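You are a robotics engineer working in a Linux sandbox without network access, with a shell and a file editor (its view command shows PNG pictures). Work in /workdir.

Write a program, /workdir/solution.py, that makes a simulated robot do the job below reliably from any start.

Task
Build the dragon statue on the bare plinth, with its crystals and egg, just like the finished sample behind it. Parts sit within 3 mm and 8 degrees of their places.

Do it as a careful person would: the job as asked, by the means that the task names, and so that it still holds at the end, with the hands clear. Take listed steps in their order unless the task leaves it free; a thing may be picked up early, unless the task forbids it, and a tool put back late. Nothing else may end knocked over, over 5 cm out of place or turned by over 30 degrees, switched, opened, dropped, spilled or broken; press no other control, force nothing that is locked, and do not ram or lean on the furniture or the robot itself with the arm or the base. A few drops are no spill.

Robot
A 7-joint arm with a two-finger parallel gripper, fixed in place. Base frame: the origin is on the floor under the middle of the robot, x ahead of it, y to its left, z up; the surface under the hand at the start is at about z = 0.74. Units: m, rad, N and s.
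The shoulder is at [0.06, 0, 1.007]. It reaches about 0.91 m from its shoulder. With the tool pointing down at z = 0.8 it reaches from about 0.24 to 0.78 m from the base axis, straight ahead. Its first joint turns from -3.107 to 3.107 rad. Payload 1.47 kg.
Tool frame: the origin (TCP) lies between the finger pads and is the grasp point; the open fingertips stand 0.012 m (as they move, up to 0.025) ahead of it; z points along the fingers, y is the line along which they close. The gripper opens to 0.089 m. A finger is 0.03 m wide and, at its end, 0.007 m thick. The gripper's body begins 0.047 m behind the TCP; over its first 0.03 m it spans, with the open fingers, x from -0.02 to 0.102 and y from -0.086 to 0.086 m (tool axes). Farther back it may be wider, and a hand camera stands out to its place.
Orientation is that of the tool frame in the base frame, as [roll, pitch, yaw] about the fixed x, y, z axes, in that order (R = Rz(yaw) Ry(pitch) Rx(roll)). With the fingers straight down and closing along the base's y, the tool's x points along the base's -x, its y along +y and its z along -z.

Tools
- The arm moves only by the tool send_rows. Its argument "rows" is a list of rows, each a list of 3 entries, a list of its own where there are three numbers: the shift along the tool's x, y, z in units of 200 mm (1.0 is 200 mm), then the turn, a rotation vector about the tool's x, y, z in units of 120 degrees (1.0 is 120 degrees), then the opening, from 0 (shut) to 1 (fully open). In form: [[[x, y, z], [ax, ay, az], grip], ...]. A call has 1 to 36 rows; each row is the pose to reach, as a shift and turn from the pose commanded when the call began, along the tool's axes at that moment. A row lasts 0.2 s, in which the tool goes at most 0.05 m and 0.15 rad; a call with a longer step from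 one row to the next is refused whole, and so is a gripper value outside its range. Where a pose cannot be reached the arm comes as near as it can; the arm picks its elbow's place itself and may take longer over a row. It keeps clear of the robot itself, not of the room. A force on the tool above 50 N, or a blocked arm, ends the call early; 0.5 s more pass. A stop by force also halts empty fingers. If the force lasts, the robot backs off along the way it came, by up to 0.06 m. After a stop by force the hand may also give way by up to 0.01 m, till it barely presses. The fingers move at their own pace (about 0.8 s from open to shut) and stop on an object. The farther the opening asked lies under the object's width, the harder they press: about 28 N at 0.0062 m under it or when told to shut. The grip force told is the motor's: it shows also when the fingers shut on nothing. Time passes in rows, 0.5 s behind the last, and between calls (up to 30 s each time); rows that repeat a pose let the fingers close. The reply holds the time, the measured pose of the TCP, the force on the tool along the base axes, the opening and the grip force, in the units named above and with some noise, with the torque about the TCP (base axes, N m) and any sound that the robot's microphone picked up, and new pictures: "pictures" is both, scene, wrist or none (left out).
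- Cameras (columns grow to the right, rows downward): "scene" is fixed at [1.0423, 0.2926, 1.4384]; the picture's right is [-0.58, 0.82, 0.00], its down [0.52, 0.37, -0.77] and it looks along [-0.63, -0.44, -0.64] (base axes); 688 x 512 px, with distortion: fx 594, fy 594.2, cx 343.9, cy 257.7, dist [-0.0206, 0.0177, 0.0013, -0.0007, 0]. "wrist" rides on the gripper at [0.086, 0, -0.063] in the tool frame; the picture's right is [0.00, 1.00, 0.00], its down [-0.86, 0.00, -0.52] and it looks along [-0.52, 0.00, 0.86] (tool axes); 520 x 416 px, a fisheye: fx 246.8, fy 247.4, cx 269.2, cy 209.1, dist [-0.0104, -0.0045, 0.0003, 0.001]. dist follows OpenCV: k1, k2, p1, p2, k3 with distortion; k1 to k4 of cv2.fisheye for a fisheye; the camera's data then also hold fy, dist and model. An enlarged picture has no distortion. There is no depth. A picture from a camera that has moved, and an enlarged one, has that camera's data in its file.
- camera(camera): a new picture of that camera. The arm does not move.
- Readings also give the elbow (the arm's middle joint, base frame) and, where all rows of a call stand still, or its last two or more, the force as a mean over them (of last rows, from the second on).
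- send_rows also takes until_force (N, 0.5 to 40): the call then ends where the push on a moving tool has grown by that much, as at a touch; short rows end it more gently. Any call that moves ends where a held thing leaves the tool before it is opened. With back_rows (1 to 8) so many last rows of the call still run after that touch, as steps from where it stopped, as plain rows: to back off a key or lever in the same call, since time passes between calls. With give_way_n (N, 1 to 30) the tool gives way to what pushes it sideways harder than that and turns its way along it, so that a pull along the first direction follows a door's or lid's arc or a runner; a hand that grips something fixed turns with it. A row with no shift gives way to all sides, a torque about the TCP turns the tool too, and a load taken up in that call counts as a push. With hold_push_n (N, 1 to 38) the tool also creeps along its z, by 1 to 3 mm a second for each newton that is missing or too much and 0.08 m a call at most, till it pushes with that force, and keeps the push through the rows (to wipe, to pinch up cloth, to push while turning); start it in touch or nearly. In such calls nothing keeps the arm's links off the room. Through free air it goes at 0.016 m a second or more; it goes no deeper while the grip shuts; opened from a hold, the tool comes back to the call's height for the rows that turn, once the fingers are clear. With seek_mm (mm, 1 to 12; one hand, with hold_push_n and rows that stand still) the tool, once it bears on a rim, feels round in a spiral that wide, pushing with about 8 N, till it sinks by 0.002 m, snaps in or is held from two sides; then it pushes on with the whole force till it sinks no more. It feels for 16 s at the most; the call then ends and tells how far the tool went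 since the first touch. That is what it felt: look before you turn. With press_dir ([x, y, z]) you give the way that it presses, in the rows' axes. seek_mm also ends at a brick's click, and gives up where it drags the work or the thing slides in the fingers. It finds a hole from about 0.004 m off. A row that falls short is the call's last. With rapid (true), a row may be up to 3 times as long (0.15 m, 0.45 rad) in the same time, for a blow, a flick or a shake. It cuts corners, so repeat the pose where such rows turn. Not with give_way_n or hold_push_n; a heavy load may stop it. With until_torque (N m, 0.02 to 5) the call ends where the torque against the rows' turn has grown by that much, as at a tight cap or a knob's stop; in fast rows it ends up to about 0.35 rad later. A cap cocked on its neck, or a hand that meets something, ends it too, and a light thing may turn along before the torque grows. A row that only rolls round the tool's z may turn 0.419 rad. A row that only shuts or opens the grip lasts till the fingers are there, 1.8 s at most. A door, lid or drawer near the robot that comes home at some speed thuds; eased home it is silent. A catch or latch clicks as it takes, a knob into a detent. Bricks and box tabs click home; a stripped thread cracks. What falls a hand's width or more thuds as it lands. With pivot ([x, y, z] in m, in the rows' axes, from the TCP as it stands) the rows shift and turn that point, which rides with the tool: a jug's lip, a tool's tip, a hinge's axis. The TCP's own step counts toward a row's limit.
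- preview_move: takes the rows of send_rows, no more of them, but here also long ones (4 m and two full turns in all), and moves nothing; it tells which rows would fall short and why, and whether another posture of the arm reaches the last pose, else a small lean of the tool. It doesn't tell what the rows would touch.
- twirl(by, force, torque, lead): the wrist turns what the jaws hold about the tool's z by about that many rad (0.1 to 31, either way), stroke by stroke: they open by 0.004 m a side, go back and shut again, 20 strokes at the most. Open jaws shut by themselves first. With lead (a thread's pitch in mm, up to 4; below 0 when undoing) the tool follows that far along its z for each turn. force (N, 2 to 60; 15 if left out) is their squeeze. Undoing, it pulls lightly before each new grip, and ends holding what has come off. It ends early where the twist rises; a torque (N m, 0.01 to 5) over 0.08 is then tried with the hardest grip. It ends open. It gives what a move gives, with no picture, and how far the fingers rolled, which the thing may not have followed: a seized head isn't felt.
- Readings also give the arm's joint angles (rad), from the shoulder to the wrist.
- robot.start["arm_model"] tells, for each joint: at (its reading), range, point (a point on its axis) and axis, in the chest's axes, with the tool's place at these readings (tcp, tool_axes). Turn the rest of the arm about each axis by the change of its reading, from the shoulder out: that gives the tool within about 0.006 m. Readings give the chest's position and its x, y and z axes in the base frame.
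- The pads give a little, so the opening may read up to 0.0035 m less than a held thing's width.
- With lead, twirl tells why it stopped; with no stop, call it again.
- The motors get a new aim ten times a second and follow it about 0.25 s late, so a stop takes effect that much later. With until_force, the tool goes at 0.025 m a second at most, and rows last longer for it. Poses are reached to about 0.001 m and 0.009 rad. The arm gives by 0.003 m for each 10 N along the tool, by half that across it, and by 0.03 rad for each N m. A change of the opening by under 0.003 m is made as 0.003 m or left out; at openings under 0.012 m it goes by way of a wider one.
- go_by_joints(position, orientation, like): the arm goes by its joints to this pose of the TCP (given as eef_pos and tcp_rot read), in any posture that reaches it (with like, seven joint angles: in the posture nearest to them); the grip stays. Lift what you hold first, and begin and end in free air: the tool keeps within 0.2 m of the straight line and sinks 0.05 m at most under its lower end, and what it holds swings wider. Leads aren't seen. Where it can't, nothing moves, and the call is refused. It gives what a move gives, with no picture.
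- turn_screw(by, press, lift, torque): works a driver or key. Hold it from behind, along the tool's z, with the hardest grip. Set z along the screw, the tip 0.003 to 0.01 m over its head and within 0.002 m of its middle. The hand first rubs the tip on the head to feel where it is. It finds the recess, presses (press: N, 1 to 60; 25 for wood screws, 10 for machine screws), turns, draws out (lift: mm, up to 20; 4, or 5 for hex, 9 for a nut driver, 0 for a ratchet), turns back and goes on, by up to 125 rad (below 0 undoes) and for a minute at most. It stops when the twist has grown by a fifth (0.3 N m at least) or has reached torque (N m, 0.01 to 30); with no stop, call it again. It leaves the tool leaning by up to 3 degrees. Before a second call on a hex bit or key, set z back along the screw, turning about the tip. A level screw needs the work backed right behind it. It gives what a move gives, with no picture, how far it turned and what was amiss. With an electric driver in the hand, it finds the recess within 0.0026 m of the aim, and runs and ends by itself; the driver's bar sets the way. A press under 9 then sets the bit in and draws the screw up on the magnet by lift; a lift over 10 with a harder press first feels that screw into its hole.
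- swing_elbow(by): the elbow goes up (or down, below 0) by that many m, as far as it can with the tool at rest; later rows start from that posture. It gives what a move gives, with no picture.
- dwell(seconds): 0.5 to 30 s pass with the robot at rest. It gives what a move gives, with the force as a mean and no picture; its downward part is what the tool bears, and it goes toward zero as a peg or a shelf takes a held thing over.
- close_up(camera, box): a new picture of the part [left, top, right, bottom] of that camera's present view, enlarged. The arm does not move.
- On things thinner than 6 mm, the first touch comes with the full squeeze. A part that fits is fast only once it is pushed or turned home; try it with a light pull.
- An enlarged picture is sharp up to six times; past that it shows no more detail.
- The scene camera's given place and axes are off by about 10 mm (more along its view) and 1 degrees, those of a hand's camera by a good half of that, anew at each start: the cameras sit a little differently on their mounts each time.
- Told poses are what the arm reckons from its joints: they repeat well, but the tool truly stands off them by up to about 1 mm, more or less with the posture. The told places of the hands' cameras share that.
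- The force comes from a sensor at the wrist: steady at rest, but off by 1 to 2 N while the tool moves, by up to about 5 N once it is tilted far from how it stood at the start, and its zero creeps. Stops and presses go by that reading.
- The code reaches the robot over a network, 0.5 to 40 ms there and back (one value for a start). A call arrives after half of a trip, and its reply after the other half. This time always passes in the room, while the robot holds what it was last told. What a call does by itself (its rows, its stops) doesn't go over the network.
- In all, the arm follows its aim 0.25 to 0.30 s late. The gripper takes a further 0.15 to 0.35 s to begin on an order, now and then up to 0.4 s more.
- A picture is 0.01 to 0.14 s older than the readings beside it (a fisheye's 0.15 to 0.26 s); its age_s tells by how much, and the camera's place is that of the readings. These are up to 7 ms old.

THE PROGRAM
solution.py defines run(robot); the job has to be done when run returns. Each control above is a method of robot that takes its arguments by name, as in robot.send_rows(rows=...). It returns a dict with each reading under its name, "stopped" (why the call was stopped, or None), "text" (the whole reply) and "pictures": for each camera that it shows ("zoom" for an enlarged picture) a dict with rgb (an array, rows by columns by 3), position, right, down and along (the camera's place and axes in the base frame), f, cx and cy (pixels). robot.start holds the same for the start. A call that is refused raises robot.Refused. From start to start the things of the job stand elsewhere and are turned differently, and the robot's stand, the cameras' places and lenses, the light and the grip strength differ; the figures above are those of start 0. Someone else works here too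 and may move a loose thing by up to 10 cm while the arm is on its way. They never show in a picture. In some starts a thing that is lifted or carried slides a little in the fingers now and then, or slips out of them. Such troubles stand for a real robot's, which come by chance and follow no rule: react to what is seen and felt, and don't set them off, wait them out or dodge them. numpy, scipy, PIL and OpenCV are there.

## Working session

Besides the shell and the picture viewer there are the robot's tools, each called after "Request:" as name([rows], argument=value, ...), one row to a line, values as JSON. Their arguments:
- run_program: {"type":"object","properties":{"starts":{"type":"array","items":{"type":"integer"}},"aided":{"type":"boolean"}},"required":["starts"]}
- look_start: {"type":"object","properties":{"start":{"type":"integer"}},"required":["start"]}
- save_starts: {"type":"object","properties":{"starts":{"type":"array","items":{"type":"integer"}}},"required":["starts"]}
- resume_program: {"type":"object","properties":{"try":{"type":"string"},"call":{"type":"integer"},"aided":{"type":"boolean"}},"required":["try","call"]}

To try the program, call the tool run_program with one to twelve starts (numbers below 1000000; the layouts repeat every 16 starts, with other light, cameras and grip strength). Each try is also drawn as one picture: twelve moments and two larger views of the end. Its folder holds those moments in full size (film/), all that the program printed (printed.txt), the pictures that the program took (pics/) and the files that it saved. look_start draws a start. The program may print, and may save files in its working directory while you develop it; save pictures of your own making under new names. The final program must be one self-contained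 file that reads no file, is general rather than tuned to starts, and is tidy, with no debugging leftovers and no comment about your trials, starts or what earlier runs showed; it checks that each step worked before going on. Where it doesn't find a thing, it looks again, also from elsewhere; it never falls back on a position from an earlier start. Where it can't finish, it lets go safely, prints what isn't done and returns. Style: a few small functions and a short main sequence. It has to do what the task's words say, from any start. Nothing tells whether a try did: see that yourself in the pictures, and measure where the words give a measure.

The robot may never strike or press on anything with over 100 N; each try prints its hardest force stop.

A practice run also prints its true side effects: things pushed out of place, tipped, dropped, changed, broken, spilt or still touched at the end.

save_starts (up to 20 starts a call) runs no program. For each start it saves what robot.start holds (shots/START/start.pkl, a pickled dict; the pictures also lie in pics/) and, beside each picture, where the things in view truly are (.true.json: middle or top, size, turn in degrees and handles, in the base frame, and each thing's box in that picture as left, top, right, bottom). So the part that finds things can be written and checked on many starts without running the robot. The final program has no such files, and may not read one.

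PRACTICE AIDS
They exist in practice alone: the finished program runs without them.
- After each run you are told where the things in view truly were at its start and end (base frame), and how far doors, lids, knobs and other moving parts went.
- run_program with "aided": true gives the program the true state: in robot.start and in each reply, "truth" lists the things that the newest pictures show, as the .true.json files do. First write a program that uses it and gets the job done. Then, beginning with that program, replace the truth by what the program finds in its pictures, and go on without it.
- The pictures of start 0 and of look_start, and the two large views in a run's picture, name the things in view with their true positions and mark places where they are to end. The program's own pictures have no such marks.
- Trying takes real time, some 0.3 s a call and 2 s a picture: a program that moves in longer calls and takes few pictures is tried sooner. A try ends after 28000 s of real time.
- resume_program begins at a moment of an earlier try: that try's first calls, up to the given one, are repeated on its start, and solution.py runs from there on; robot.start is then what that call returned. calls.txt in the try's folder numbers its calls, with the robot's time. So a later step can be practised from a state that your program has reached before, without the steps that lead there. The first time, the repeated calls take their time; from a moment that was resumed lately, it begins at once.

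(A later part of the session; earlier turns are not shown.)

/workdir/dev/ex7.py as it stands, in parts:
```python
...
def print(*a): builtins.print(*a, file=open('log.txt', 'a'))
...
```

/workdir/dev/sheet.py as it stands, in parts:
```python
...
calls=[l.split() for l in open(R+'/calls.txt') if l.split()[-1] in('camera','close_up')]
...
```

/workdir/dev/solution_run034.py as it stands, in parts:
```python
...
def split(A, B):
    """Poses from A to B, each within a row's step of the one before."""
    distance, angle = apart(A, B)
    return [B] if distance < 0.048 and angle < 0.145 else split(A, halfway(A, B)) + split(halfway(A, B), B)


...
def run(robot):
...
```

View /workdir/runs/034_start151/film.png

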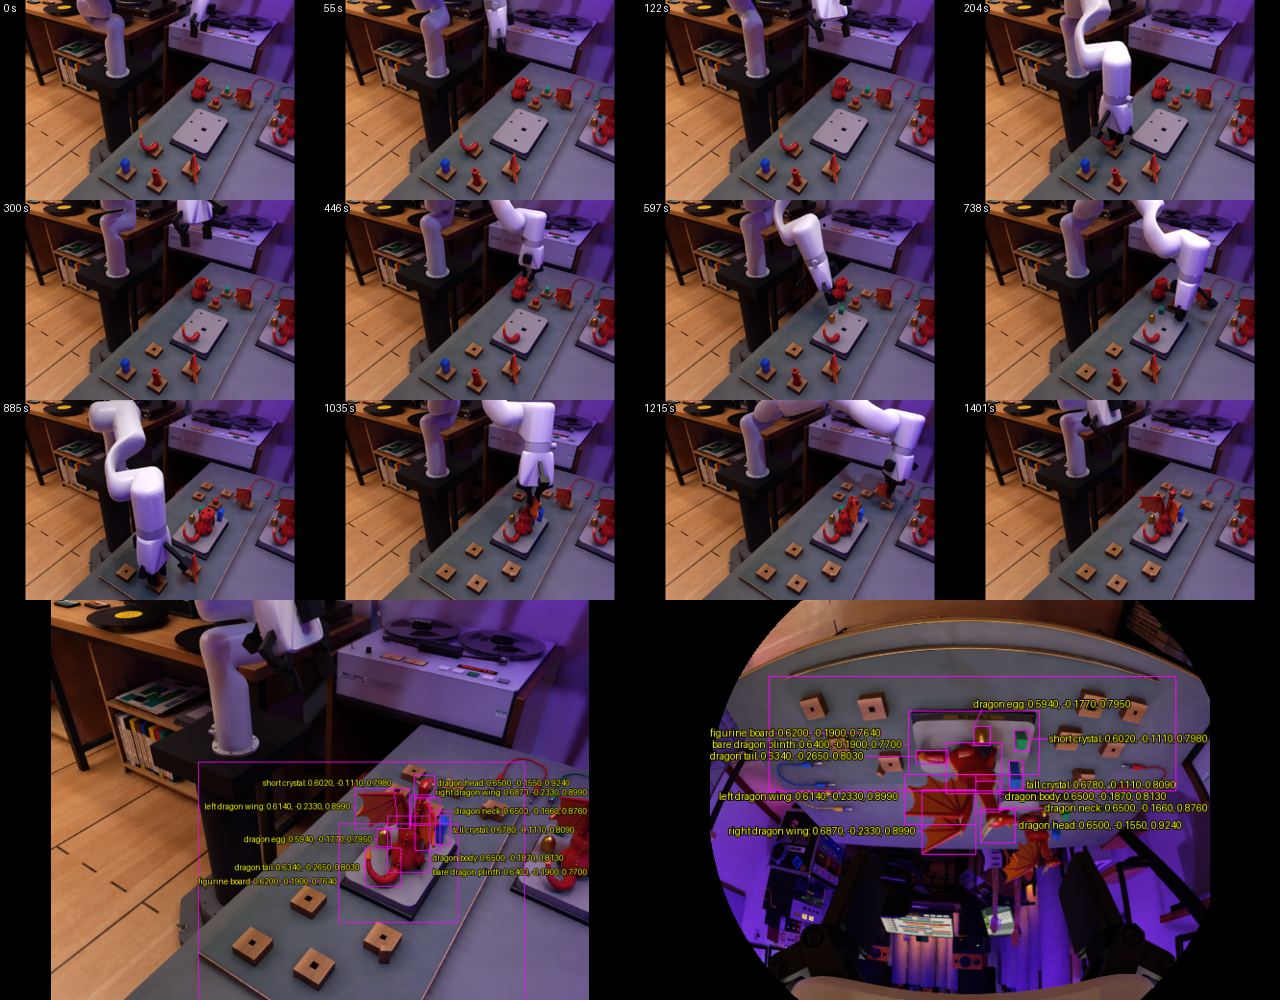

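```bash
cd /workdir; python3 dev/sheet.py 034_start151 380 720 1 10 150; cp v/sheet.png v/s151.png; python3 - <<'E'
import glob,collections
for s in range(150,162):
    L=[l.split() for l in open(f'/workdir/runs/034_start{s}/calls.txt')]
    print(s,len(L),dict(collections.Counter(l[-1] for l in L)))
E
```

```text
168 168
40
150 732 {'send_rows': 338, 'go_by_joints': 4, 'dwell': 229, 'camera': 37, 'close_up': 124}
151 944 {'send_rows': 483, 'go_by_joints': 2, 'dwell': 291, 'camera': 33, 'close_up': 135}
152 677 {'send_rows': 314, 'dwell': 213, 'camera': 30, 'close_up': 118, 'go_by_joints': 2}
153 655 {'send_rows': 307, 'dwell': 206, 'camera': 29, 'close_up': 112, 'go_by_joints': 1}
154 729 {'send_rows': 345, 'dwell': 228, 'camera': 30, 'close_up': 123, 'go_by_joints': 3}
155 749 {'send_rows': 366, 'dwell': 233, 'camera': 29, 'close_up': 117, 'go_by_joints': 4}
156 673 {'send_rows': 312, 'dwell': 211, 'camera': 30, 'close_up': 118, 'go_by_joints': 2}
157 654 {'send_rows': 306, 'dwell': 206, 'camera': 29, 'close_up': 112, 'go_by_joints': 1}
158 755 {'send_rows': 350, 'dwell': 236, 'camera': 37, 'close_up': 130, 'go_by_joints': 2}
159 677 {'send_rows': 315, 'dwell': 213, 'camera': 29, 'close_up': 119, 'go_by_joints': 1}
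160 655 {'send_rows': 306, 'go_by_joints': 2, 'dwell': 206, 'camera': 29, 'close_up': 112}
161 666 {'send_rows': 315, 'dwell': 209, 'camera': 28, 'close_up': 113, 'go_by_joints': 1}
```

View /workdir/v/s151.png

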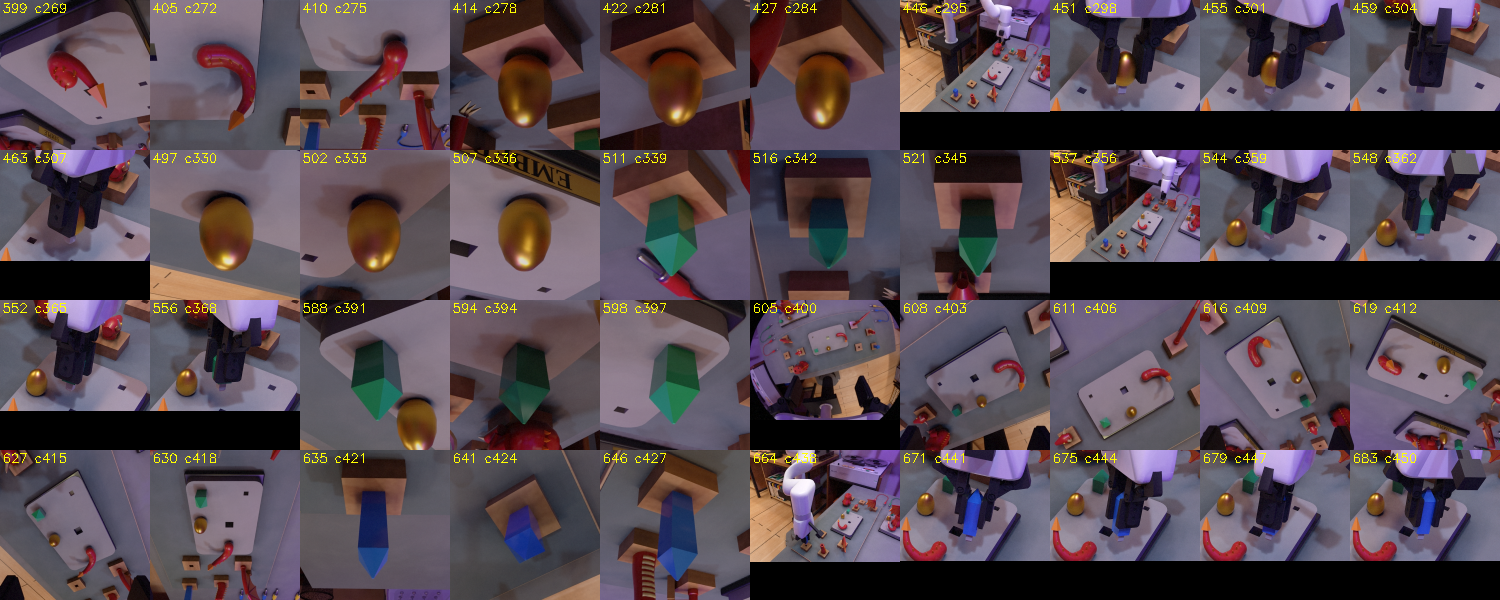

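```bash
cd /workdir; cat > dev/gaps.py <<'E'
"""gaps.py run...: number of calls between pictures, to spot long peg searches"""
import sys,glob
for R in sorted(sum((glob.glob('/workdir/runs/'+a) for a in sys.argv[1:]),[])):
    L=[l.split() for l in open(R+'/calls.txt')]
    P=[(int(l[0]),float(l[1])) for l in L if l[-1] in('camera','close_up')]
    print(R.split('/')[-1],len(P),'pics; long gaps',[(round(a[1]),b[0]-a[0]) for a,b in zip(P,P[1:]) if b[0]-a[0]>17])
E
python3 dev/gaps.py '034*'; python3 dev/sheet.py 034_start151 150 412 1 8 180; cp v/sheet.png v/s151.png
```

```text
034_start150 161 pics; long gaps [(210, 19), (310, 19), (408, 19), (502, 23), (721, 19), (820, 19), (912, 19), (1013, 19), (1105, 19)]
034_start151 168 pics; long gaps [(221, 53), (363, 27), (463, 23), (556, 23), (683, 59), (818, 19), (912, 19), (1001, 94), (1123, 29), (1234, 19), (1328, 19)]
034_start152 148 pics; long gaps [(211, 23), (313, 19), (408, 19), (504, 23), (594, 19), (691, 19), (813, 19), (914, 19), (1010, 19)]
034_start153 141 pics; long gaps [(206, 19), (300, 23), (393, 19), (488, 23), (584, 19), (680, 19), (776, 19), (873, 19), (977, 19)]
034_start154 153 pics; long gaps [(199, 27), (318, 27), (414, 19), (512, 19), (601, 23), (696, 19), (816, 19), (913, 43), (1033, 19)]
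034_start155 146 pics; long gaps [(209, 23), (314, 19), (438, 23), (536, 19), (626, 19), (722, 21), (820, 19), (918, 93), (1091, 19)]
034_start156 148 pics; long gaps [(202, 19), (302, 19), (391, 19), (490, 19), (585, 19), (681, 19), (812, 19), (911, 19), (1010, 19)]
034_start157 141 pics; long gaps [(210, 23), (308, 23), (406, 19), (498, 19), (592, 19), (689, 19), (780, 19), (878, 19), (975, 19)]
034_start158 167 pics; long gaps [(206, 27), (312, 19), (402, 23), (499, 23), (599, 19), (695, 23), (828, 19), (1031, 19), (1124, 19)]
034_start159 148 pics; long gaps [(205, 19), (301, 19), (394, 23), (489, 23), (588, 19), (681, 19), (811, 19), (915, 19), (1015, 19)]
034_start160 141 pics; long gaps [(208, 19), (302, 23), (396, 23), (494, 19), (584, 19), (673, 19), (770, 19), (870, 19), (962, 19)]
034_start161 141 pics; long gaps [(208, 23), (306, 19), (402, 27), (502, 27), (601, 19), (690, 19), (784, 19), (886, 19), (981, 19)]
168 168
29
```

View /workdir/v/s151.png

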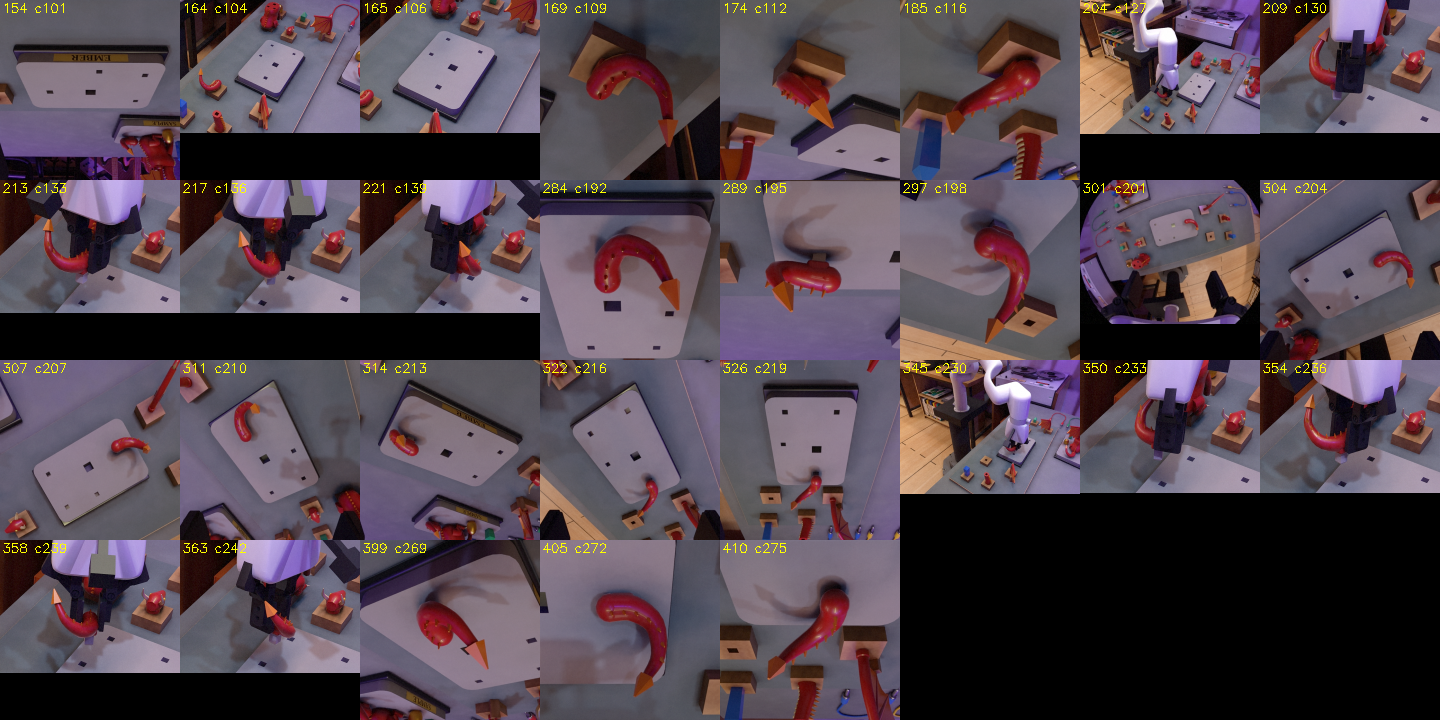

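```bash
cd /workdir; python3 dev/sheet.py 034_start150 525 730 1 10 140; cp v/sheet.png v/s150.png; python3 dev/sheet.py 034_start158 850 1060 1 10 140; cp v/sheet.png v/s158.png
```

```text
161 161
31
167 167
30
```

View /workdir/v/s150.png

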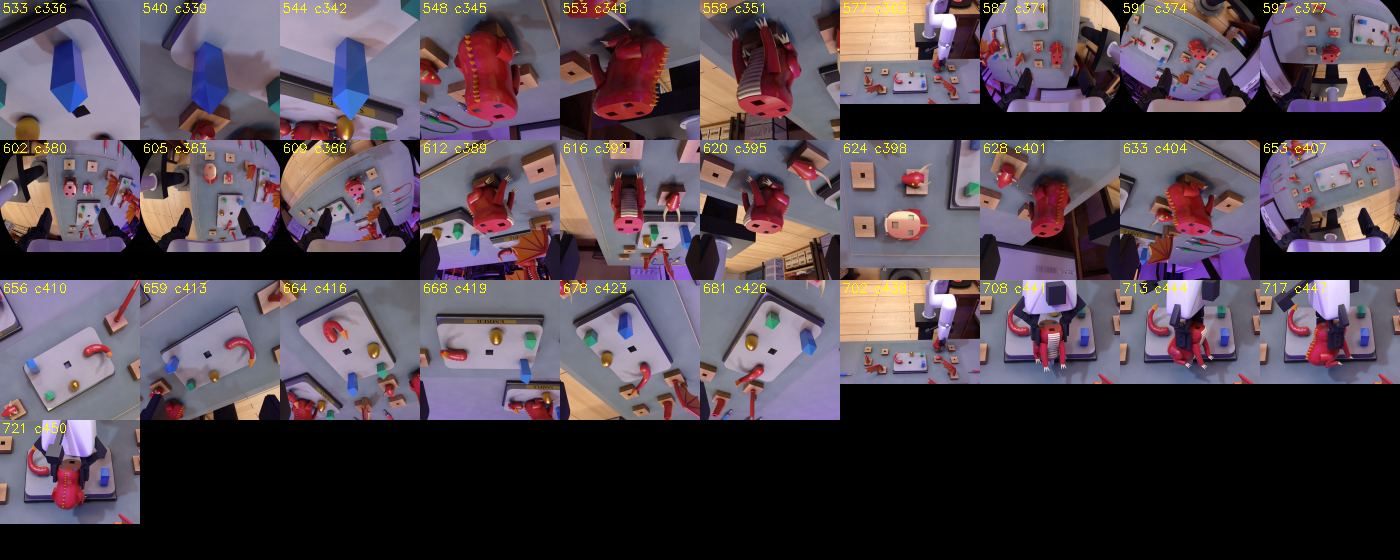

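View /workdir/v/s158.png

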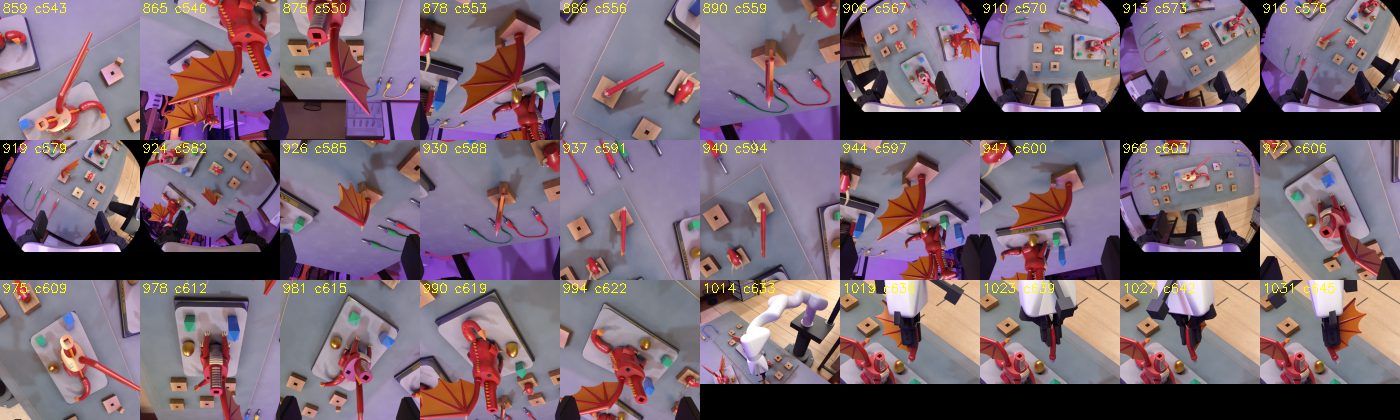

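Request:
run_program(starts=[162,163,164,165,166,167,168,169,170,171,172,173])

```text
start 162: the program ran to its end; ended at 1173 s after 746 calls; force stops 0; side effects: none; picture: runs/035_start162/film.png
truly, at the start (base frame, m): dragon body middle [0.535, 0.012, 0.803], turned -90.0 degrees; dragon tail middle [0.533, -0.369, 0.793], turned -90.0 degrees; tall crystal middle [0.53, -0.48, 0.799], turned -90.0 degrees; short crystal middle [0.63, 0.1, 0.788], turned -90.0 degrees; dragon egg middle [0.53, 0.105, 0.785], turned -90.0 degrees; right dragon wing middle [0.711, -0.396, 0.817], turned -90.0 degrees; left dragon wing middle [0.713, 0.034, 0.817], turned -90.0 degrees; dragon neck middle [0.628, -0.46, 0.792], turned 0.0 degrees; dragon head middle [0.62, -0.005, 0.79], turned -90.0 degrees
truly, at the end (base frame, m): dragon body middle [0.65, -0.188, 0.813], turned -90.0 degrees; dragon tail middle [0.633, -0.266, 0.803], turned -90.0 degrees; tall crystal middle [0.678, -0.112, 0.809], turned -91.0 degrees; short crystal middle [0.602, -0.112, 0.798], turned -90.0 degrees; dragon egg middle [0.594, -0.178, 0.795], turned -90.0 degrees; right dragon wing middle [0.686, -0.234, 0.899], turned -90.0 degrees; left dragon wing middle [0.613, -0.234, 0.899], turned -90.0 degrees; dragon neck middle [0.65, -0.167, 0.876], turned -90.0 degrees; dragon head middle [0.65, -0.156, 0.924], turned -91.0 degrees; bare dragon plinth middle [0.64, -0.19, 0.77], turned -90.0 degrees; figurine board middle [0.62, -0.19, 0.764], turned -90.0 degrees
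truly, parts that move: reel deck zero button slides from 0 (shut) to 2 (open) mm: -0 at the start, -0 to -0 on the way, -0 at the end; reel deck stop button slides from 0 (shut) to 2 (open) mm: -0 at the start, -0 to -0 on the way, -0 at the end; reel deck play button slides from 0 (shut) to 2 (open) mm: -0 at the start, -0 to -0 on the way, -0 at the end; reel deck wind button slides from 0 (shut) to 2 (open) mm: -0 at the start, -0 to -0 on the way, -0 at the end
The statue is built.

start 163: the program ran to its end; ended at 1079 s after 666 calls; force stops 0; side effects: none; picture: runs/035_start163/film.png
truly, at the start (base frame, m): dragon body middle [0.485, 0.112, 0.803], turned -90.0 degrees; dragon tail middle [0.483, -0.269, 0.793], turned -90.0 degrees; tall crystal middle [0.48, -0.38, 0.799], turned -90.0 degrees; short crystal middle [0.58, 0.2, 0.788], turned -90.0 degrees; dragon egg middle [0.48, 0.205, 0.785], turned -90.0 degrees; right dragon wing middle [0.661, -0.296, 0.817], turned -90.0 degrees; left dragon wing middle [0.664, 0.134, 0.817], turned -90.0 degrees; dragon neck middle [0.578, -0.36, 0.792], turned 0.0 degrees; dragon head middle [0.57, 0.095, 0.79], turned -90.0 degrees; bare dragon plinth middle [0.59, -0.09, 0.77], turned -90.0 degrees; figurine board middle [0.57, -0.09, 0.764], turned -90.0 degrees
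truly, at the end (base frame, m): dragon body middle [0.6, -0.088, 0.813], turned -90.0 degrees; dragon tail middle [0.583, -0.166, 0.803], turned -90.0 degrees; tall crystal middle [0.628, -0.013, 0.809], turned -90.0 degrees; short crystal middle [0.552, -0.013, 0.798], turned -90.0 degrees; dragon egg middle [0.544, -0.079, 0.795], turned -90.0 degrees; right dragon wing middle [0.636, -0.135, 0.899], turned -90.0 degrees; left dragon wing middle [0.563, -0.134, 0.899], turned -90.0 degrees; dragon neck middle [0.6, -0.068, 0.876], turned -90.0 degrees; dragon head middle [0.6, -0.056, 0.924], turned -88.0 degrees; bare dragon plinth middle [0.59, -0.09, 0.77], turned -90.0 degrees; figurine board middle [0.57, -0.09, 0.764], turned -90.0 degrees
truly, parts that move: reel deck zero button slides from 0 (shut) to 2 (open) mm: -0 at the start, -0 to -0 on the way, -0 at the end; reel deck stop button slides from 0 (shut) to 2 (open) mm: -0 at the start, -0 to -0 on the way, -0 at the end; reel deck play button slides from 0 (shut) to 2 (open) mm: -0 at the start, -0 to -0 on the way, -0 at the end; reel deck wind button slides from 0 (shut) to 2 (open) mm: -0 at the start, -0 to -0 on the way, -0 at the end
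The statue is built.

start 164: the program ran to its end; ended at 1070 s after 674 calls; force stops 0; side effects: none; picture: runs/035_start164/film.png
truly, at the start (base frame, m): dragon body middle [0.435, 0.062, 0.803], turned -90.0 degrees; dragon tail middle [0.433, -0.319, 0.793], turned -90.0 degrees; tall crystal middle [0.43, -0.43, 0.799], turned -90.0 degrees; short crystal middle [0.53, 0.15, 0.788], turned -90.0 degrees; dragon egg middle [0.43, 0.155, 0.785], turned -90.0 degrees; right dragon wing middle [0.612, -0.346, 0.817], turned -90.0 degrees; left dragon wing middle [0.613, 0.084, 0.817], turned -90.0 degrees; dragon neck middle [0.528, -0.41, 0.792], turned 0.0 degrees; dragon head middle [0.52, 0.046, 0.79], turned -90.0 degrees; bare dragon plinth middle [0.54, -0.14, 0.77], turned -90.0 degrees; figurine board middle [0.52, -0.14, 0.764], turned -90.0 degrees
truly, at the end (base frame, m): dragon body middle [0.551, -0.138, 0.813], turned -91.0 degrees; dragon tail middle [0.534, -0.215, 0.803], turned -91.0 degrees; tall crystal middle [0.579, -0.062, 0.809], turned -90.0 degrees; short crystal middle [0.503, -0.062, 0.798], turned -90.0 degrees; dragon egg middle [0.495, -0.128, 0.795], turned -90.0 degrees; right dragon wing middle [0.587, -0.185, 0.899], turned -91.0 degrees; left dragon wing middle [0.515, -0.184, 0.899], turned -91.0 degrees; dragon neck middle [0.552, -0.117, 0.876], turned -91.0 degrees; dragon head middle [0.552, -0.106, 0.924], turned -89.0 degrees; bare dragon plinth middle [0.541, -0.14, 0.77], turned -90.0 degrees; figurine board middle [0.52, -0.14, 0.764], turned -90.0 degrees
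truly, parts that move: reel deck stop button slides from 0 (shut) to 2 (open) mm: -0 at the start, -0 to -0 on the way, -0 at the end
The statue is built.

start 165: the program ran to its end; ended at 1086 s after 686 calls; force stops 0; side effects: none; picture: runs/035_start165/film.png
truly, at the start (base frame, m): dragon body middle [0.535, 0.012, 0.803], turned -90.0 degrees; dragon tail middle [0.533, -0.369, 0.793], turned -90.0 degrees; tall crystal middle [0.53, -0.48, 0.799], turned -90.0 degrees; short crystal middle [0.63, 0.1, 0.788], turned -90.0 degrees; dragon egg middle [0.53, 0.105, 0.785], turned -90.0 degrees; right dragon wing middle [0.711, -0.396, 0.817], turned -90.0 degrees; left dragon wing middle [0.713, 0.034, 0.817], turned -90.0 degrees; dragon neck middle [0.628, -0.46, 0.792], turned 0.0 degrees; dragon head middle [0.62, -0.005, 0.79], turned -90.0 degrees
truly, at the end (base frame, m): dragon body middle [0.651, -0.188, 0.813], turned -90.0 degrees; dragon tail middle [0.634, -0.267, 0.803], turned -90.0 degrees; tall crystal middle [0.679, -0.113, 0.809], turned -90.0 degrees; short crystal middle [0.603, -0.113, 0.798], turned -90.0 degrees; dragon egg middle [0.594, -0.179, 0.795], turned -90.0 degrees; right dragon wing middle [0.687, -0.234, 0.899], turned -90.0 degrees; left dragon wing middle [0.615, -0.234, 0.899], turned -90.0 degrees; dragon neck middle [0.651, -0.168, 0.876], turned -90.0 degrees; dragon head middle [0.65, -0.156, 0.924], turned -88.0 degrees; bare dragon plinth middle [0.64, -0.19, 0.77], turned -90.0 degrees; figurine board middle [0.62, -0.19, 0.764], turned -90.0 degrees
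truly, parts that move: reel deck stop button slides from 0 (shut) to 2 (open) mm: -0 at the start, -0 to -0 on the way, -0 at the end; reel deck zero button slides from 0 (shut) to 2 (open) mm: -0 at the start, -0 to -0 on the way, -0 at the end
The statue is built.

start 166: the program ran to its end; ended at 1886 s after 1247 calls; force stops 0; side effects: none; picture: runs/035_start166/film.png
truly, at the start (base frame, m): dragon body middle [0.485, 0.012, 0.803], turned -90.0 degrees; dragon tail middle [0.483, -0.369, 0.793], turned -90.0 degrees; tall crystal middle [0.48, -0.48, 0.799], turned -90.0 degrees; short crystal middle [0.58, 0.1, 0.788], turned -90.0 degrees; dragon egg middle [0.48, 0.105, 0.785], turned -90.0 degrees; right dragon wing middle [0.661, -0.396, 0.817], turned -90.0 degrees; left dragon wing middle [0.663, 0.034, 0.817], turned -90.0 degrees; dragon neck middle [0.578, -0.46, 0.792], turned 0.0 degrees; dragon head middle [0.57, -0.005, 0.79], turned -90.0 degrees; bare dragon plinth middle [0.59, -0.19, 0.77], turned -90.0 degrees; figurine board middle [0.57, -0.19, 0.764], turned -90.0 degrees
truly, at the end (base frame, m): dragon body middle [0.6, -0.189, 0.813], turned -90.0 degrees; dragon tail middle [0.584, -0.267, 0.803], turned -90.0 degrees; tall crystal middle [0.628, -0.113, 0.809], turned -90.0 degrees; short crystal middle [0.552, -0.113, 0.798], turned -87.0 degrees; dragon egg middle [0.544, -0.179, 0.795], turned -90.0 degrees; right dragon wing middle [0.636, -0.235, 0.899], turned -90.0 degrees; left dragon wing middle [0.564, -0.235, 0.899], turned -90.0 degrees; dragon neck middle [0.6, -0.169, 0.876], turned -90.0 degrees; dragon head middle [0.6, -0.157, 0.924], turned -93.0 degrees; bare dragon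 plinth middle [0.59, -0.191, 0.77], turned -90.0 degrees; figurine board middle [0.57, -0.19, 0.764], turned -90.0 degrees
truly, parts that move: reel deck zero button slides from 0 (shut) to 2 (open) mm: -0 at the start, -0 to -0 on the way, -0 at the end; reel deck stop button slides from 0 (shut) to 2 (open) mm: -0 at the start, -0 to -0 on the way, -0 at the end; reel deck play button slides from 0 (shut) to 2 (open) mm: -0 at the start, -0 to -0 on the way, -0 at the end; reel deck wind button slides from 0 (shut) to 2 (open) mm: -0 at the start, -0 to -0 on the way, -0 at the end; reel deck rewind button slides from 0 (shut) to 2 (open) mm: -0 at the start, -0 to -0 on the way, -0 at the end
The statue is built.

start 167: the program ran to its end; ended at 1146 s after 749 calls; force stops 0; side effects: none; picture: runs/035_start167/film.png
truly, at the start (base frame, m): dragon body middle [0.535, 0.012, 0.803], turned -90.0 degrees; dragon tail middle [0.533, -0.369, 0.793], turned -90.0 degrees; tall crystal middle [0.53, -0.48, 0.799], turned -90.0 degrees; short crystal middle [0.63, 0.1, 0.788], turned -90.0 degrees; dragon egg middle [0.53, 0.105, 0.785], turned -90.0 degrees; right dragon wing middle [0.711, -0.396, 0.817], turned -90.0 degrees; left dragon wing middle [0.713, 0.034, 0.817], turned -90.0 degrees; dragon neck middle [0.628, -0.46, 0.792], turned 0.0 degrees; dragon head middle [0.62, -0.005, 0.79], turned -90.0 degrees; red patch plug middle [0.702, 0.214, 0.747], turned 180.0 degrees; reel deck rewind button middle [0.44, 0.475, 0.894], slid to -0.0 (shut 0.0, open 0.002); reel deck wind button middle [0.482, 0.475, 0.894], slid to -0.0 (shut 0.0, open 0.002); reel deck play button middle [0.524, 0.475, 0.894], slid to -0.0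 (shut 0.0, open 0.002); bare dragon plinth middle [0.64, -0.19, 0.77], turned -90.0 degrees; figurine board middle [0.62, -0.19, 0.764], turned -90.0 degrees; reel deck stop button middle [0.566, 0.475, 0.894], slid to -0.0 (shut 0.0, open 0.002)
truly, at the end (base frame, m): dragon body middle [0.65, -0.189, 0.813], turned -90.0 degrees; dragon tail middle [0.633, -0.266, 0.803], turned -90.0 degrees; tall crystal middle [0.678, -0.113, 0.809], turned -90.0 degrees; short crystal middle [0.603, -0.113, 0.798], turned -91.0 degrees; dragon egg middle [0.594, -0.178, 0.795], turned -90.0 degrees; right dragon wing middle [0.686, -0.235, 0.899], turned -90.0 degrees; left dragon wing middle [0.614, -0.235, 0.899], turned -90.0 degrees; dragon neck middle [0.65, -0.168, 0.876], turned -91.0 degrees; dragon head middle [0.651, -0.157, 0.924], turned -94.0 degrees; bare dragon plinth middle [0.64, -0.191, 0.77], turned -90.0 degrees; figurine board middle [0.62, -0.19, 0.764], turned -90.0 degrees
truly, parts that move: reel deck rewind button slides from 0 (shut) to 2 (open) mm: -0 at the start, -0 to -0 on the way, -0 at the end; reel deck wind button slides from 0 (shut) to 2 (open) mm: -0 at the start, -0 to -0 on the way, -0 at the end; reel deck play button slides from 0 (shut) to 2 (open) mm: -0 at the start, -0 to -0 on the way, -0 at the end; reel deck stop button slides from 0 (shut) to 2 (open) mm: -0 at the start, -0 to -0 on the way, -0 at the end; reel deck zero button slides from 0 (shut) to 2 (open) mm: -0 at the start, -0 to -0 on the way, -0 at the end
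The statue is built.

start 168: the program ran to its end; ended at 1104 s after 688 calls; force stops 0; side effects: none; picture: runs/035_start168/film.png
truly, at the start (base frame, m): dragon body middle [0.535, 0.012, 0.803], turned -90.0 degrees; dragon tail middle [0.533, -0.369, 0.793], turned -90.0 degrees; tall crystal middle [0.53, -0.48, 0.799], turned -90.0 degrees; short crystal middle [0.63, 0.1, 0.788], turned -90.0 degrees; dragon egg middle [0.53, 0.105, 0.785], turned -90.0 degrees; right dragon wing middle [0.711, -0.396, 0.817], turned -90.0 degrees; left dragon wing middle [0.713, 0.034, 0.817], turned -90.0 degrees; dragon neck middle [0.628, -0.46, 0.792], turned 0.0 degrees; dragon head middle [0.62, -0.005, 0.79], turned -90.0 degrees; bare dragon plinth middle [0.64, -0.19, 0.77], turned -90.0 degrees; figurine board middle [0.62, -0.19, 0.764], turned -90.0 degrees
truly, at the end (base frame, m): dragon body middle [0.65, -0.188, 0.813], turned -90.0 degrees; dragon tail middle [0.633, -0.267, 0.803], turned -90.0 degrees; tall crystal middle [0.678, -0.113, 0.809], turned -91.0 degrees; short crystal middle [0.602, -0.112, 0.798], turned -90.0 degrees; dragon egg middle [0.594, -0.178, 0.795], turned -90.0 degrees; right dragon wing middle [0.686, -0.234, 0.899], turned -90.0 degrees; left dragon wing middle [0.613, -0.234, 0.899], turned -90.0 degrees; dragon neck middle [0.649, -0.167, 0.876], turned -90.0 degrees; dragon head middle [0.649, -0.156, 0.924], turned -90.0 degrees; bare dragon plinth middle [0.64, -0.19, 0.77], turned -90.0 degrees; figurine board middle [0.62, -0.19, 0.764], turned -90.0 degrees
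truly, parts that move: reel deck zero button slides from 0 (shut) to 2 (open) mm: -0 at the start, -0 to -0 on the way, -0 at the end; reel deck stop button slides from 0 (shut) to 2 (open) mm: -0 at the start, -0 to -0 on the way, -0 at the end
The statue is built.

start 169: the program ran to its end; ended at 1240 s after 816 calls; force stops 0; side effects: none; picture: runs/035_start169/film.png
truly, at the start (base frame, m): dragon body middle [0.585, 0.012, 0.803], turned -90.0 degrees; dragon tail middle [0.583, -0.369, 0.793], turned -90.0 degrees; tall crystal middle [0.58, -0.48, 0.799], turned -90.0 degrees; short crystal middle [0.68, 0.1, 0.788], turned -90.0 degrees; dragon egg middle [0.58, 0.105, 0.785], turned -90.0 degrees; right dragon wing middle [0.761, -0.396, 0.817], turned -90.0 degrees; left dragon wing middle [0.763, 0.034, 0.817], turned -90.0 degrees; dragon neck middle [0.678, -0.46, 0.792], turned 0.0 degrees; dragon head middle [0.67, -0.005, 0.79], turned -90.0 degrees; bare dragon plinth middle [0.69, -0.19, 0.77], turned -90.0 degrees; figurine board middle [0.67, -0.19, 0.764], turned -90.0 degrees
truly, at the end (base frame, m): dragon body middle [0.7, -0.188, 0.813], turned -90.0 degrees; dragon tail middle [0.683, -0.265, 0.803], turned -90.0 degrees; tall crystal middle [0.728, -0.112, 0.809], turned -90.0 degrees; short crystal middle [0.652, -0.112, 0.798], turned -90.0 degrees; dragon egg middle [0.644, -0.178, 0.795], turned -90.0 degrees; right dragon wing middle [0.736, -0.233, 0.899], turned -90.0 degrees; left dragon wing middle [0.664, -0.234, 0.899], turned -89.0 degrees; dragon neck middle [0.699, -0.167, 0.876], turned -89.0 degrees; dragon head middle [0.699, -0.155, 0.924], turned -89.0 degrees; bare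 dragon plinth middle [0.69, -0.19, 0.77], turned -90.0 degrees; figurine board middle [0.67, -0.19, 0.764], turned -90.0 degrees
The statue is built.

start 170: the program ran to its end; ended at 1635 s after 1019 calls; force stops 0; side effects: none; picture: runs/035_start170/film.png
truly, at the start (base frame, m): dragon body middle [0.535, 0.062, 0.803], turned -90.0 degrees; dragon tail middle [0.533, -0.319, 0.793], turned -90.0 degrees; tall crystal middle [0.53, -0.43, 0.799], turned -90.0 degrees; short crystal middle [0.63, 0.15, 0.788], turned -90.0 degrees; dragon egg middle [0.53, 0.155, 0.785], turned -90.0 degrees; right dragon wing middle [0.712, -0.346, 0.817], turned -90.0 degrees; left dragon wing middle [0.713, 0.084, 0.817], turned -90.0 degrees; dragon neck middle [0.628, -0.41, 0.792], turned 0.0 degrees; dragon head middle [0.62, 0.046, 0.79], turned -90.0 degrees; bare dragon plinth middle [0.64, -0.14, 0.77], turned -90.0 degrees; figurine board middle [0.62, -0.14, 0.764], turned -90.0 degrees
truly, at the end (base frame, m): dragon body middle [0.651, -0.138, 0.813], turned -90.0 degrees; dragon tail middle [0.634, -0.215, 0.803], turned -90.0 degrees; tall crystal middle [0.679, -0.062, 0.809], turned -90.0 degrees; short crystal middle [0.603, -0.062, 0.798], turned 180.0 degrees; dragon egg middle [0.595, -0.128, 0.795], turned -90.0 degrees; right dragon wing middle [0.687, -0.184, 0.899], turned -90.0 degrees; left dragon wing middle [0.614, -0.184, 0.899], turned -90.0 degrees; dragon neck middle [0.651, -0.117, 0.876], turned -90.0 degrees; dragon head middle [0.651, -0.105, 0.924], turned -89.0 degrees; bare dragon plinth middle [0.641, -0.14, 0.77], turned -90.0 degrees; figurine board middle [0.62, -0.14, 0.764], turned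 -90.0 degrees
truly, parts that move: reel deck zero button slides from 0 (shut) to 2 (open) mm: -0 at the start, -0 to -0 on the way, -0 at the end; reel deck stop button slides from 0 (shut) to 2 (open) mm: -0 at the start, -0 to -0 on the way, -0 at the end; reel deck play button slides from 0 (shut) to 2 (open) mm: -0 at the start, -0 to -0 on the way, -0 at the end; reel deck wind button slides from 0 (shut) to 2 (open) mm: -0 at the start, -0 to -0 on the way, -0 at the end; reel deck rewind button slides from 0 (shut) to 2 (open) mm: -0 at the start, -0 to -0 on the way, -0 at the end
there is no way to take the short crystal
The statue is built.

start 171: the program ran to its end; ended at 1109 s after 691 calls; force stops 0; side effects: none; picture: runs/035_start171/film.png
truly, at the start (base frame, m): dragon body middle [0.485, 0.012, 0.803], turned -90.0 degrees; dragon tail middle [0.483, -0.369, 0.793], turned -90.0 degrees; tall crystal middle [0.48, -0.48, 0.799], turned -90.0 degrees; short crystal middle [0.58, 0.1, 0.788], turned -90.0 degrees; dragon egg middle [0.48, 0.105, 0.785], turned -90.0 degrees; right dragon wing middle [0.661, -0.396, 0.817], turned -90.0 degrees; left dragon wing middle [0.663, 0.034, 0.817], turned -90.0 degrees; dragon neck middle [0.578, -0.46, 0.792], turned 0.0 degrees; dragon head middle [0.57, -0.005, 0.79], turned -90.0 degrees; bare dragon plinth middle [0.59, -0.19, 0.77], turned -90.0 degrees; figurine board middle [0.57, -0.19, 0.764], turned -90.0 degrees
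truly, at the end (base frame, m): dragon body middle [0.601, -0.188, 0.813], turned -91.0 degrees; dragon tail middle [0.584, -0.267, 0.803], turned -90.0 degrees; tall crystal middle [0.629, -0.113, 0.809], turned -90.0 degrees; short crystal middle [0.553, -0.113, 0.798], turned -90.0 degrees; dragon egg middle [0.545, -0.178, 0.795], turned -90.0 degrees; right dragon wing middle [0.636, -0.235, 0.899], turned -91.0 degrees; left dragon wing middle [0.564, -0.234, 0.899], turned -91.0 degrees; dragon neck middle [0.601, -0.168, 0.876], turned -91.0 degrees; dragon head middle [0.602, -0.156, 0.924], turned -91.0 degrees; bare dragon plinth middle [0.59, -0.19, 0.77], turned -90.0 degrees; figurine board middle [0.57, -0.19, 0.764], turned -90.0 degrees
The statue is built.

start 172: the program ran to its end; ended at 1166 s after 757 calls; force stops 0; side effects: none; picture: runs/035_start172/film.png
truly, at the start (base frame, m): dragon body middle [0.585, 0.012, 0.803], turned -90.0 degrees; dragon tail middle [0.583, -0.369, 0.793], turned -90.0 degrees; tall crystal middle [0.58, -0.48, 0.799], turned -90.0 degrees; short crystal middle [0.68, 0.1, 0.788], turned -90.0 degrees; dragon egg middle [0.58, 0.105, 0.785], turned -90.0 degrees; right dragon wing middle [0.762, -0.396, 0.817], turned -90.0 degrees; left dragon wing middle [0.763, 0.034, 0.817], turned -90.0 degrees; dragon neck middle [0.678, -0.46, 0.792], turned 0.0 degrees; dragon head middle [0.67, -0.004, 0.79], turned -90.0 degrees
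truly, at the end (base frame, m): dragon body middle [0.701, -0.188, 0.813], turned -90.0 degrees; dragon tail middle [0.684, -0.266, 0.803], turned -90.0 degrees; tall crystal middle [0.729, -0.112, 0.809], turned -90.0 degrees; short crystal middle [0.653, -0.112, 0.798], turned -90.0 degrees; dragon egg middle [0.645, -0.178, 0.795], turned -90.0 degrees; right dragon wing middle [0.737, -0.234, 0.899], turned -90.0 degrees; left dragon wing middle [0.665, -0.234, 0.899], turned -90.0 degrees; dragon neck middle [0.701, -0.167, 0.876], turned -90.0 degrees; dragon head middle [0.701, -0.155, 0.924], turned -90.0 degrees; bare dragon plinth middle [0.69, -0.19, 0.77], turned -90.0 degrees; figurine board middle [0.67, -0.19, 0.764], turned -90.0 degrees
truly, parts that move: reel deck rewind button slides from 0 (shut) to 2 (open) mm: -0 at the start, -0 to -0 on the way, -0 at the end
The statue is built.

start 173: the program ran to its end; ended at 1039 s after 650 calls; force stops 0; side effects: none; picture: runs/035_start173/film.png
truly, at the start (base frame, m): dragon body middle [0.535, 0.012, 0.803], turned -90.0 degrees; dragon tail middle [0.533, -0.369, 0.793], turned -90.0 degrees; tall crystal middle [0.53, -0.48, 0.799], turned -90.0 degrees; short crystal middle [0.63, 0.1, 0.788], turned -90.0 degrees; dragon egg middle [0.53, 0.105, 0.785], turned -90.0 degrees; right dragon wing middle [0.711, -0.396, 0.817], turned -90.0 degrees; left dragon wing middle [0.713, 0.034, 0.817], turned -90.0 degrees; dragon neck middle [0.628, -0.46, 0.792], turned 0.0 degrees; dragon head middle [0.62, -0.005, 0.79], turned -90.0 degrees; bare dragon plinth middle [0.64, -0.19, 0.77], turned -90.0 degrees; figurine board middle [0.62, -0.19, 0.764],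 turned -90.0 degrees
truly, at the end (base frame, m): dragon body middle [0.65, -0.188, 0.813], turned -90.0 degrees; dragon tail middle [0.633, -0.266, 0.803], turned -90.0 degrees; tall crystal middle [0.678, -0.112, 0.809], turned -90.0 degrees; short crystal middle [0.602, -0.112, 0.798], turned -90.0 degrees; dragon egg middle [0.594, -0.178, 0.795], turned -90.0 degrees; right dragon wing middle [0.686, -0.234, 0.899], turned -90.0 degrees; left dragon wing middle [0.613, -0.234, 0.899], turned -90.0 degrees; dragon neck middle [0.65, -0.167, 0.876], turned -90.0 degrees; dragon head middle [0.649, -0.155, 0.924], turned -89.0 degrees; bare dragon plinth middle [0.64, -0.19, 0.77], turned -90.0 degrees; figurine board middle [0.62, -0.19, 0.764], turned -90.0 degrees
truly, parts that move: reel deck play button slides from 0 (shut) to 2 (open) mm: -0 at the start, -0 to -0 on the way, -0 at the end; reel deck wind button slides from 0 (shut) to 2 (open) mm: -0 at the start, -0 to -0 on the way, -0 at the end; reel deck rewind button slides from 0 (shut) to 2 (open) mm: -0 at the start, -0 to -0 on the way, -0 at the end
The statue is built.
```

```bash
cd /workdir; python3 dev/gaps.py '035*'; python3 dev/sheet.py 035_start170 380 1250 2 12 120; cp v/sheet.png v/s170.png
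```

```text
035_start162 161 pics; long gaps [(205, 41), (320, 23), (418, 19), (516, 19), (606, 19), (816, 19), (909, 19), (1005, 19), (1100, 19)]
035_start163 141 pics; long gaps [(224, 23), (327, 19), (425, 19), (517, 23), (613, 19), (711, 19), (804, 21), (906, 19), (1004, 19)]
035_start164 141 pics; long gaps [(216, 23), (311, 23), (407, 31), (512, 23), (604, 19), (697, 19), (793, 19), (898, 19), (994, 19)]
035_start165 141 pics; long gaps [(214, 23), (314, 23), (415, 23), (512, 27), (608, 19), (700, 19), (794, 37), (916, 19), (1011, 19)]
035_start166 220 pics; long gaps [(210, 35), (328, 159), (592, 19), (691, 33), (797, 23), (900, 23), (982, 25), (1132, 23), (1234, 25), (1336, 37), (1454, 43), (1596, 19), (1810, 19)]
035_start167 148 pics; long gaps [(212, 27), (313, 19), (408, 23), (508, 23), (607, 59), (736, 19), (860, 19), (958, 43), (1074, 19)]
035_start168 148 pics; long gaps [(210, 35), (321, 19), (417, 19), (516, 19), (607, 19), (704, 19), (827, 23), (933, 19), (1026, 19)]
035_start169 153 pics; long gaps [(206, 27), (306, 51), (427, 19), (520, 19), (612, 19), (709, 19), (839, 94), (961, 21), (1063, 19), (1165, 19)]
035_start170 234 pics; long gaps [(205, 19), (300, 19), (541, 23), (637, 23), (1033, 21), (1148, 27), (1249, 19), (1375, 19), (1472, 19), (1562, 19)]
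035_start171 148 pics; long gaps [(209, 23), (314, 23), (416, 19), (509, 27), (611, 19), (703, 19), (833, 19), (937, 19), (1035, 19)]
035_start172 146 pics; long gaps [(200, 19), (301, 19), (392, 23), (485, 19), (576, 19), (674, 19), (769, 94), (894, 19), (993, 19), (1092, 19)]
035_start173 141 pics; long gaps [(206, 19), (304, 19), (398, 23), (495, 19), (590, 19), (684, 19), (773, 19), (870, 19), (964, 19)]
234 234
62
```

View /workdir/v/s170.png

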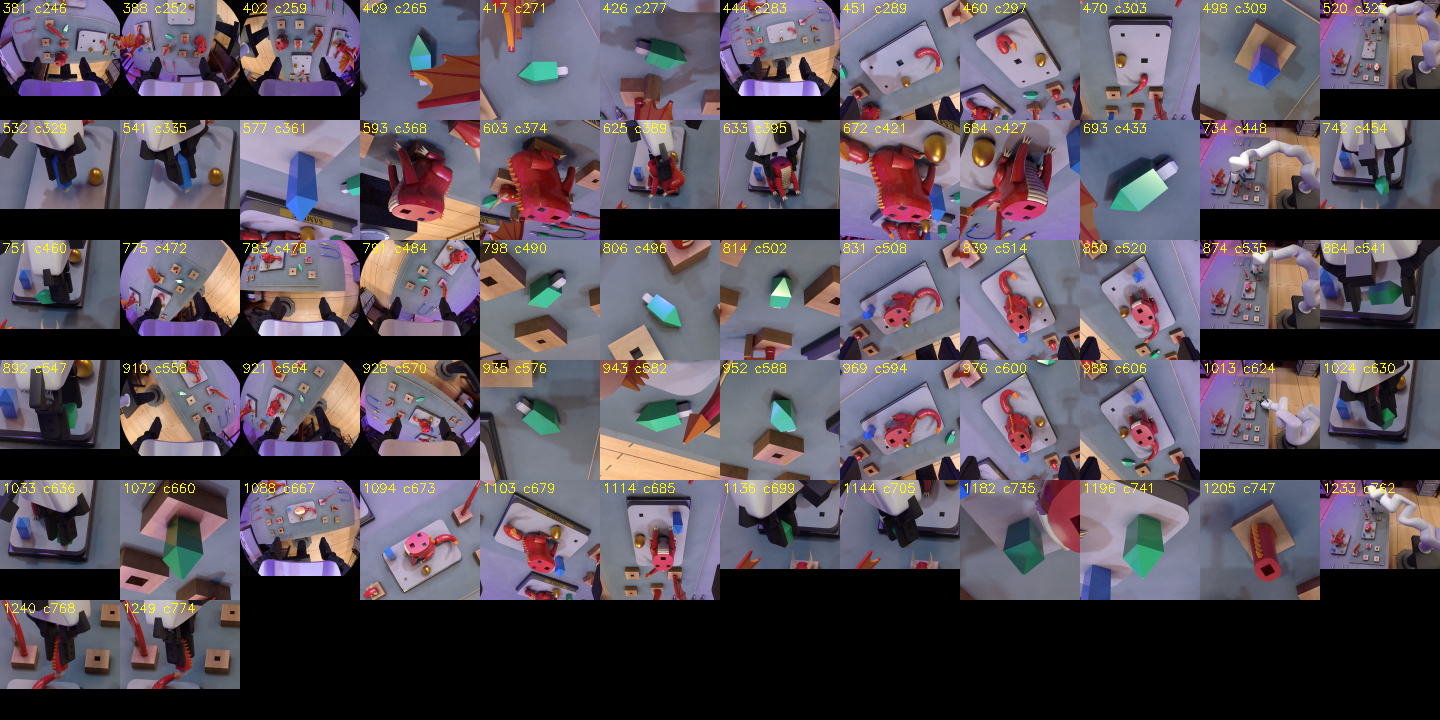

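```bash
cd /workdir; python3 dev/sheet.py 035_start166 300 1800 2 13 110; cp v/sheet.png v/s166.png
```

```text
220 220
79
```

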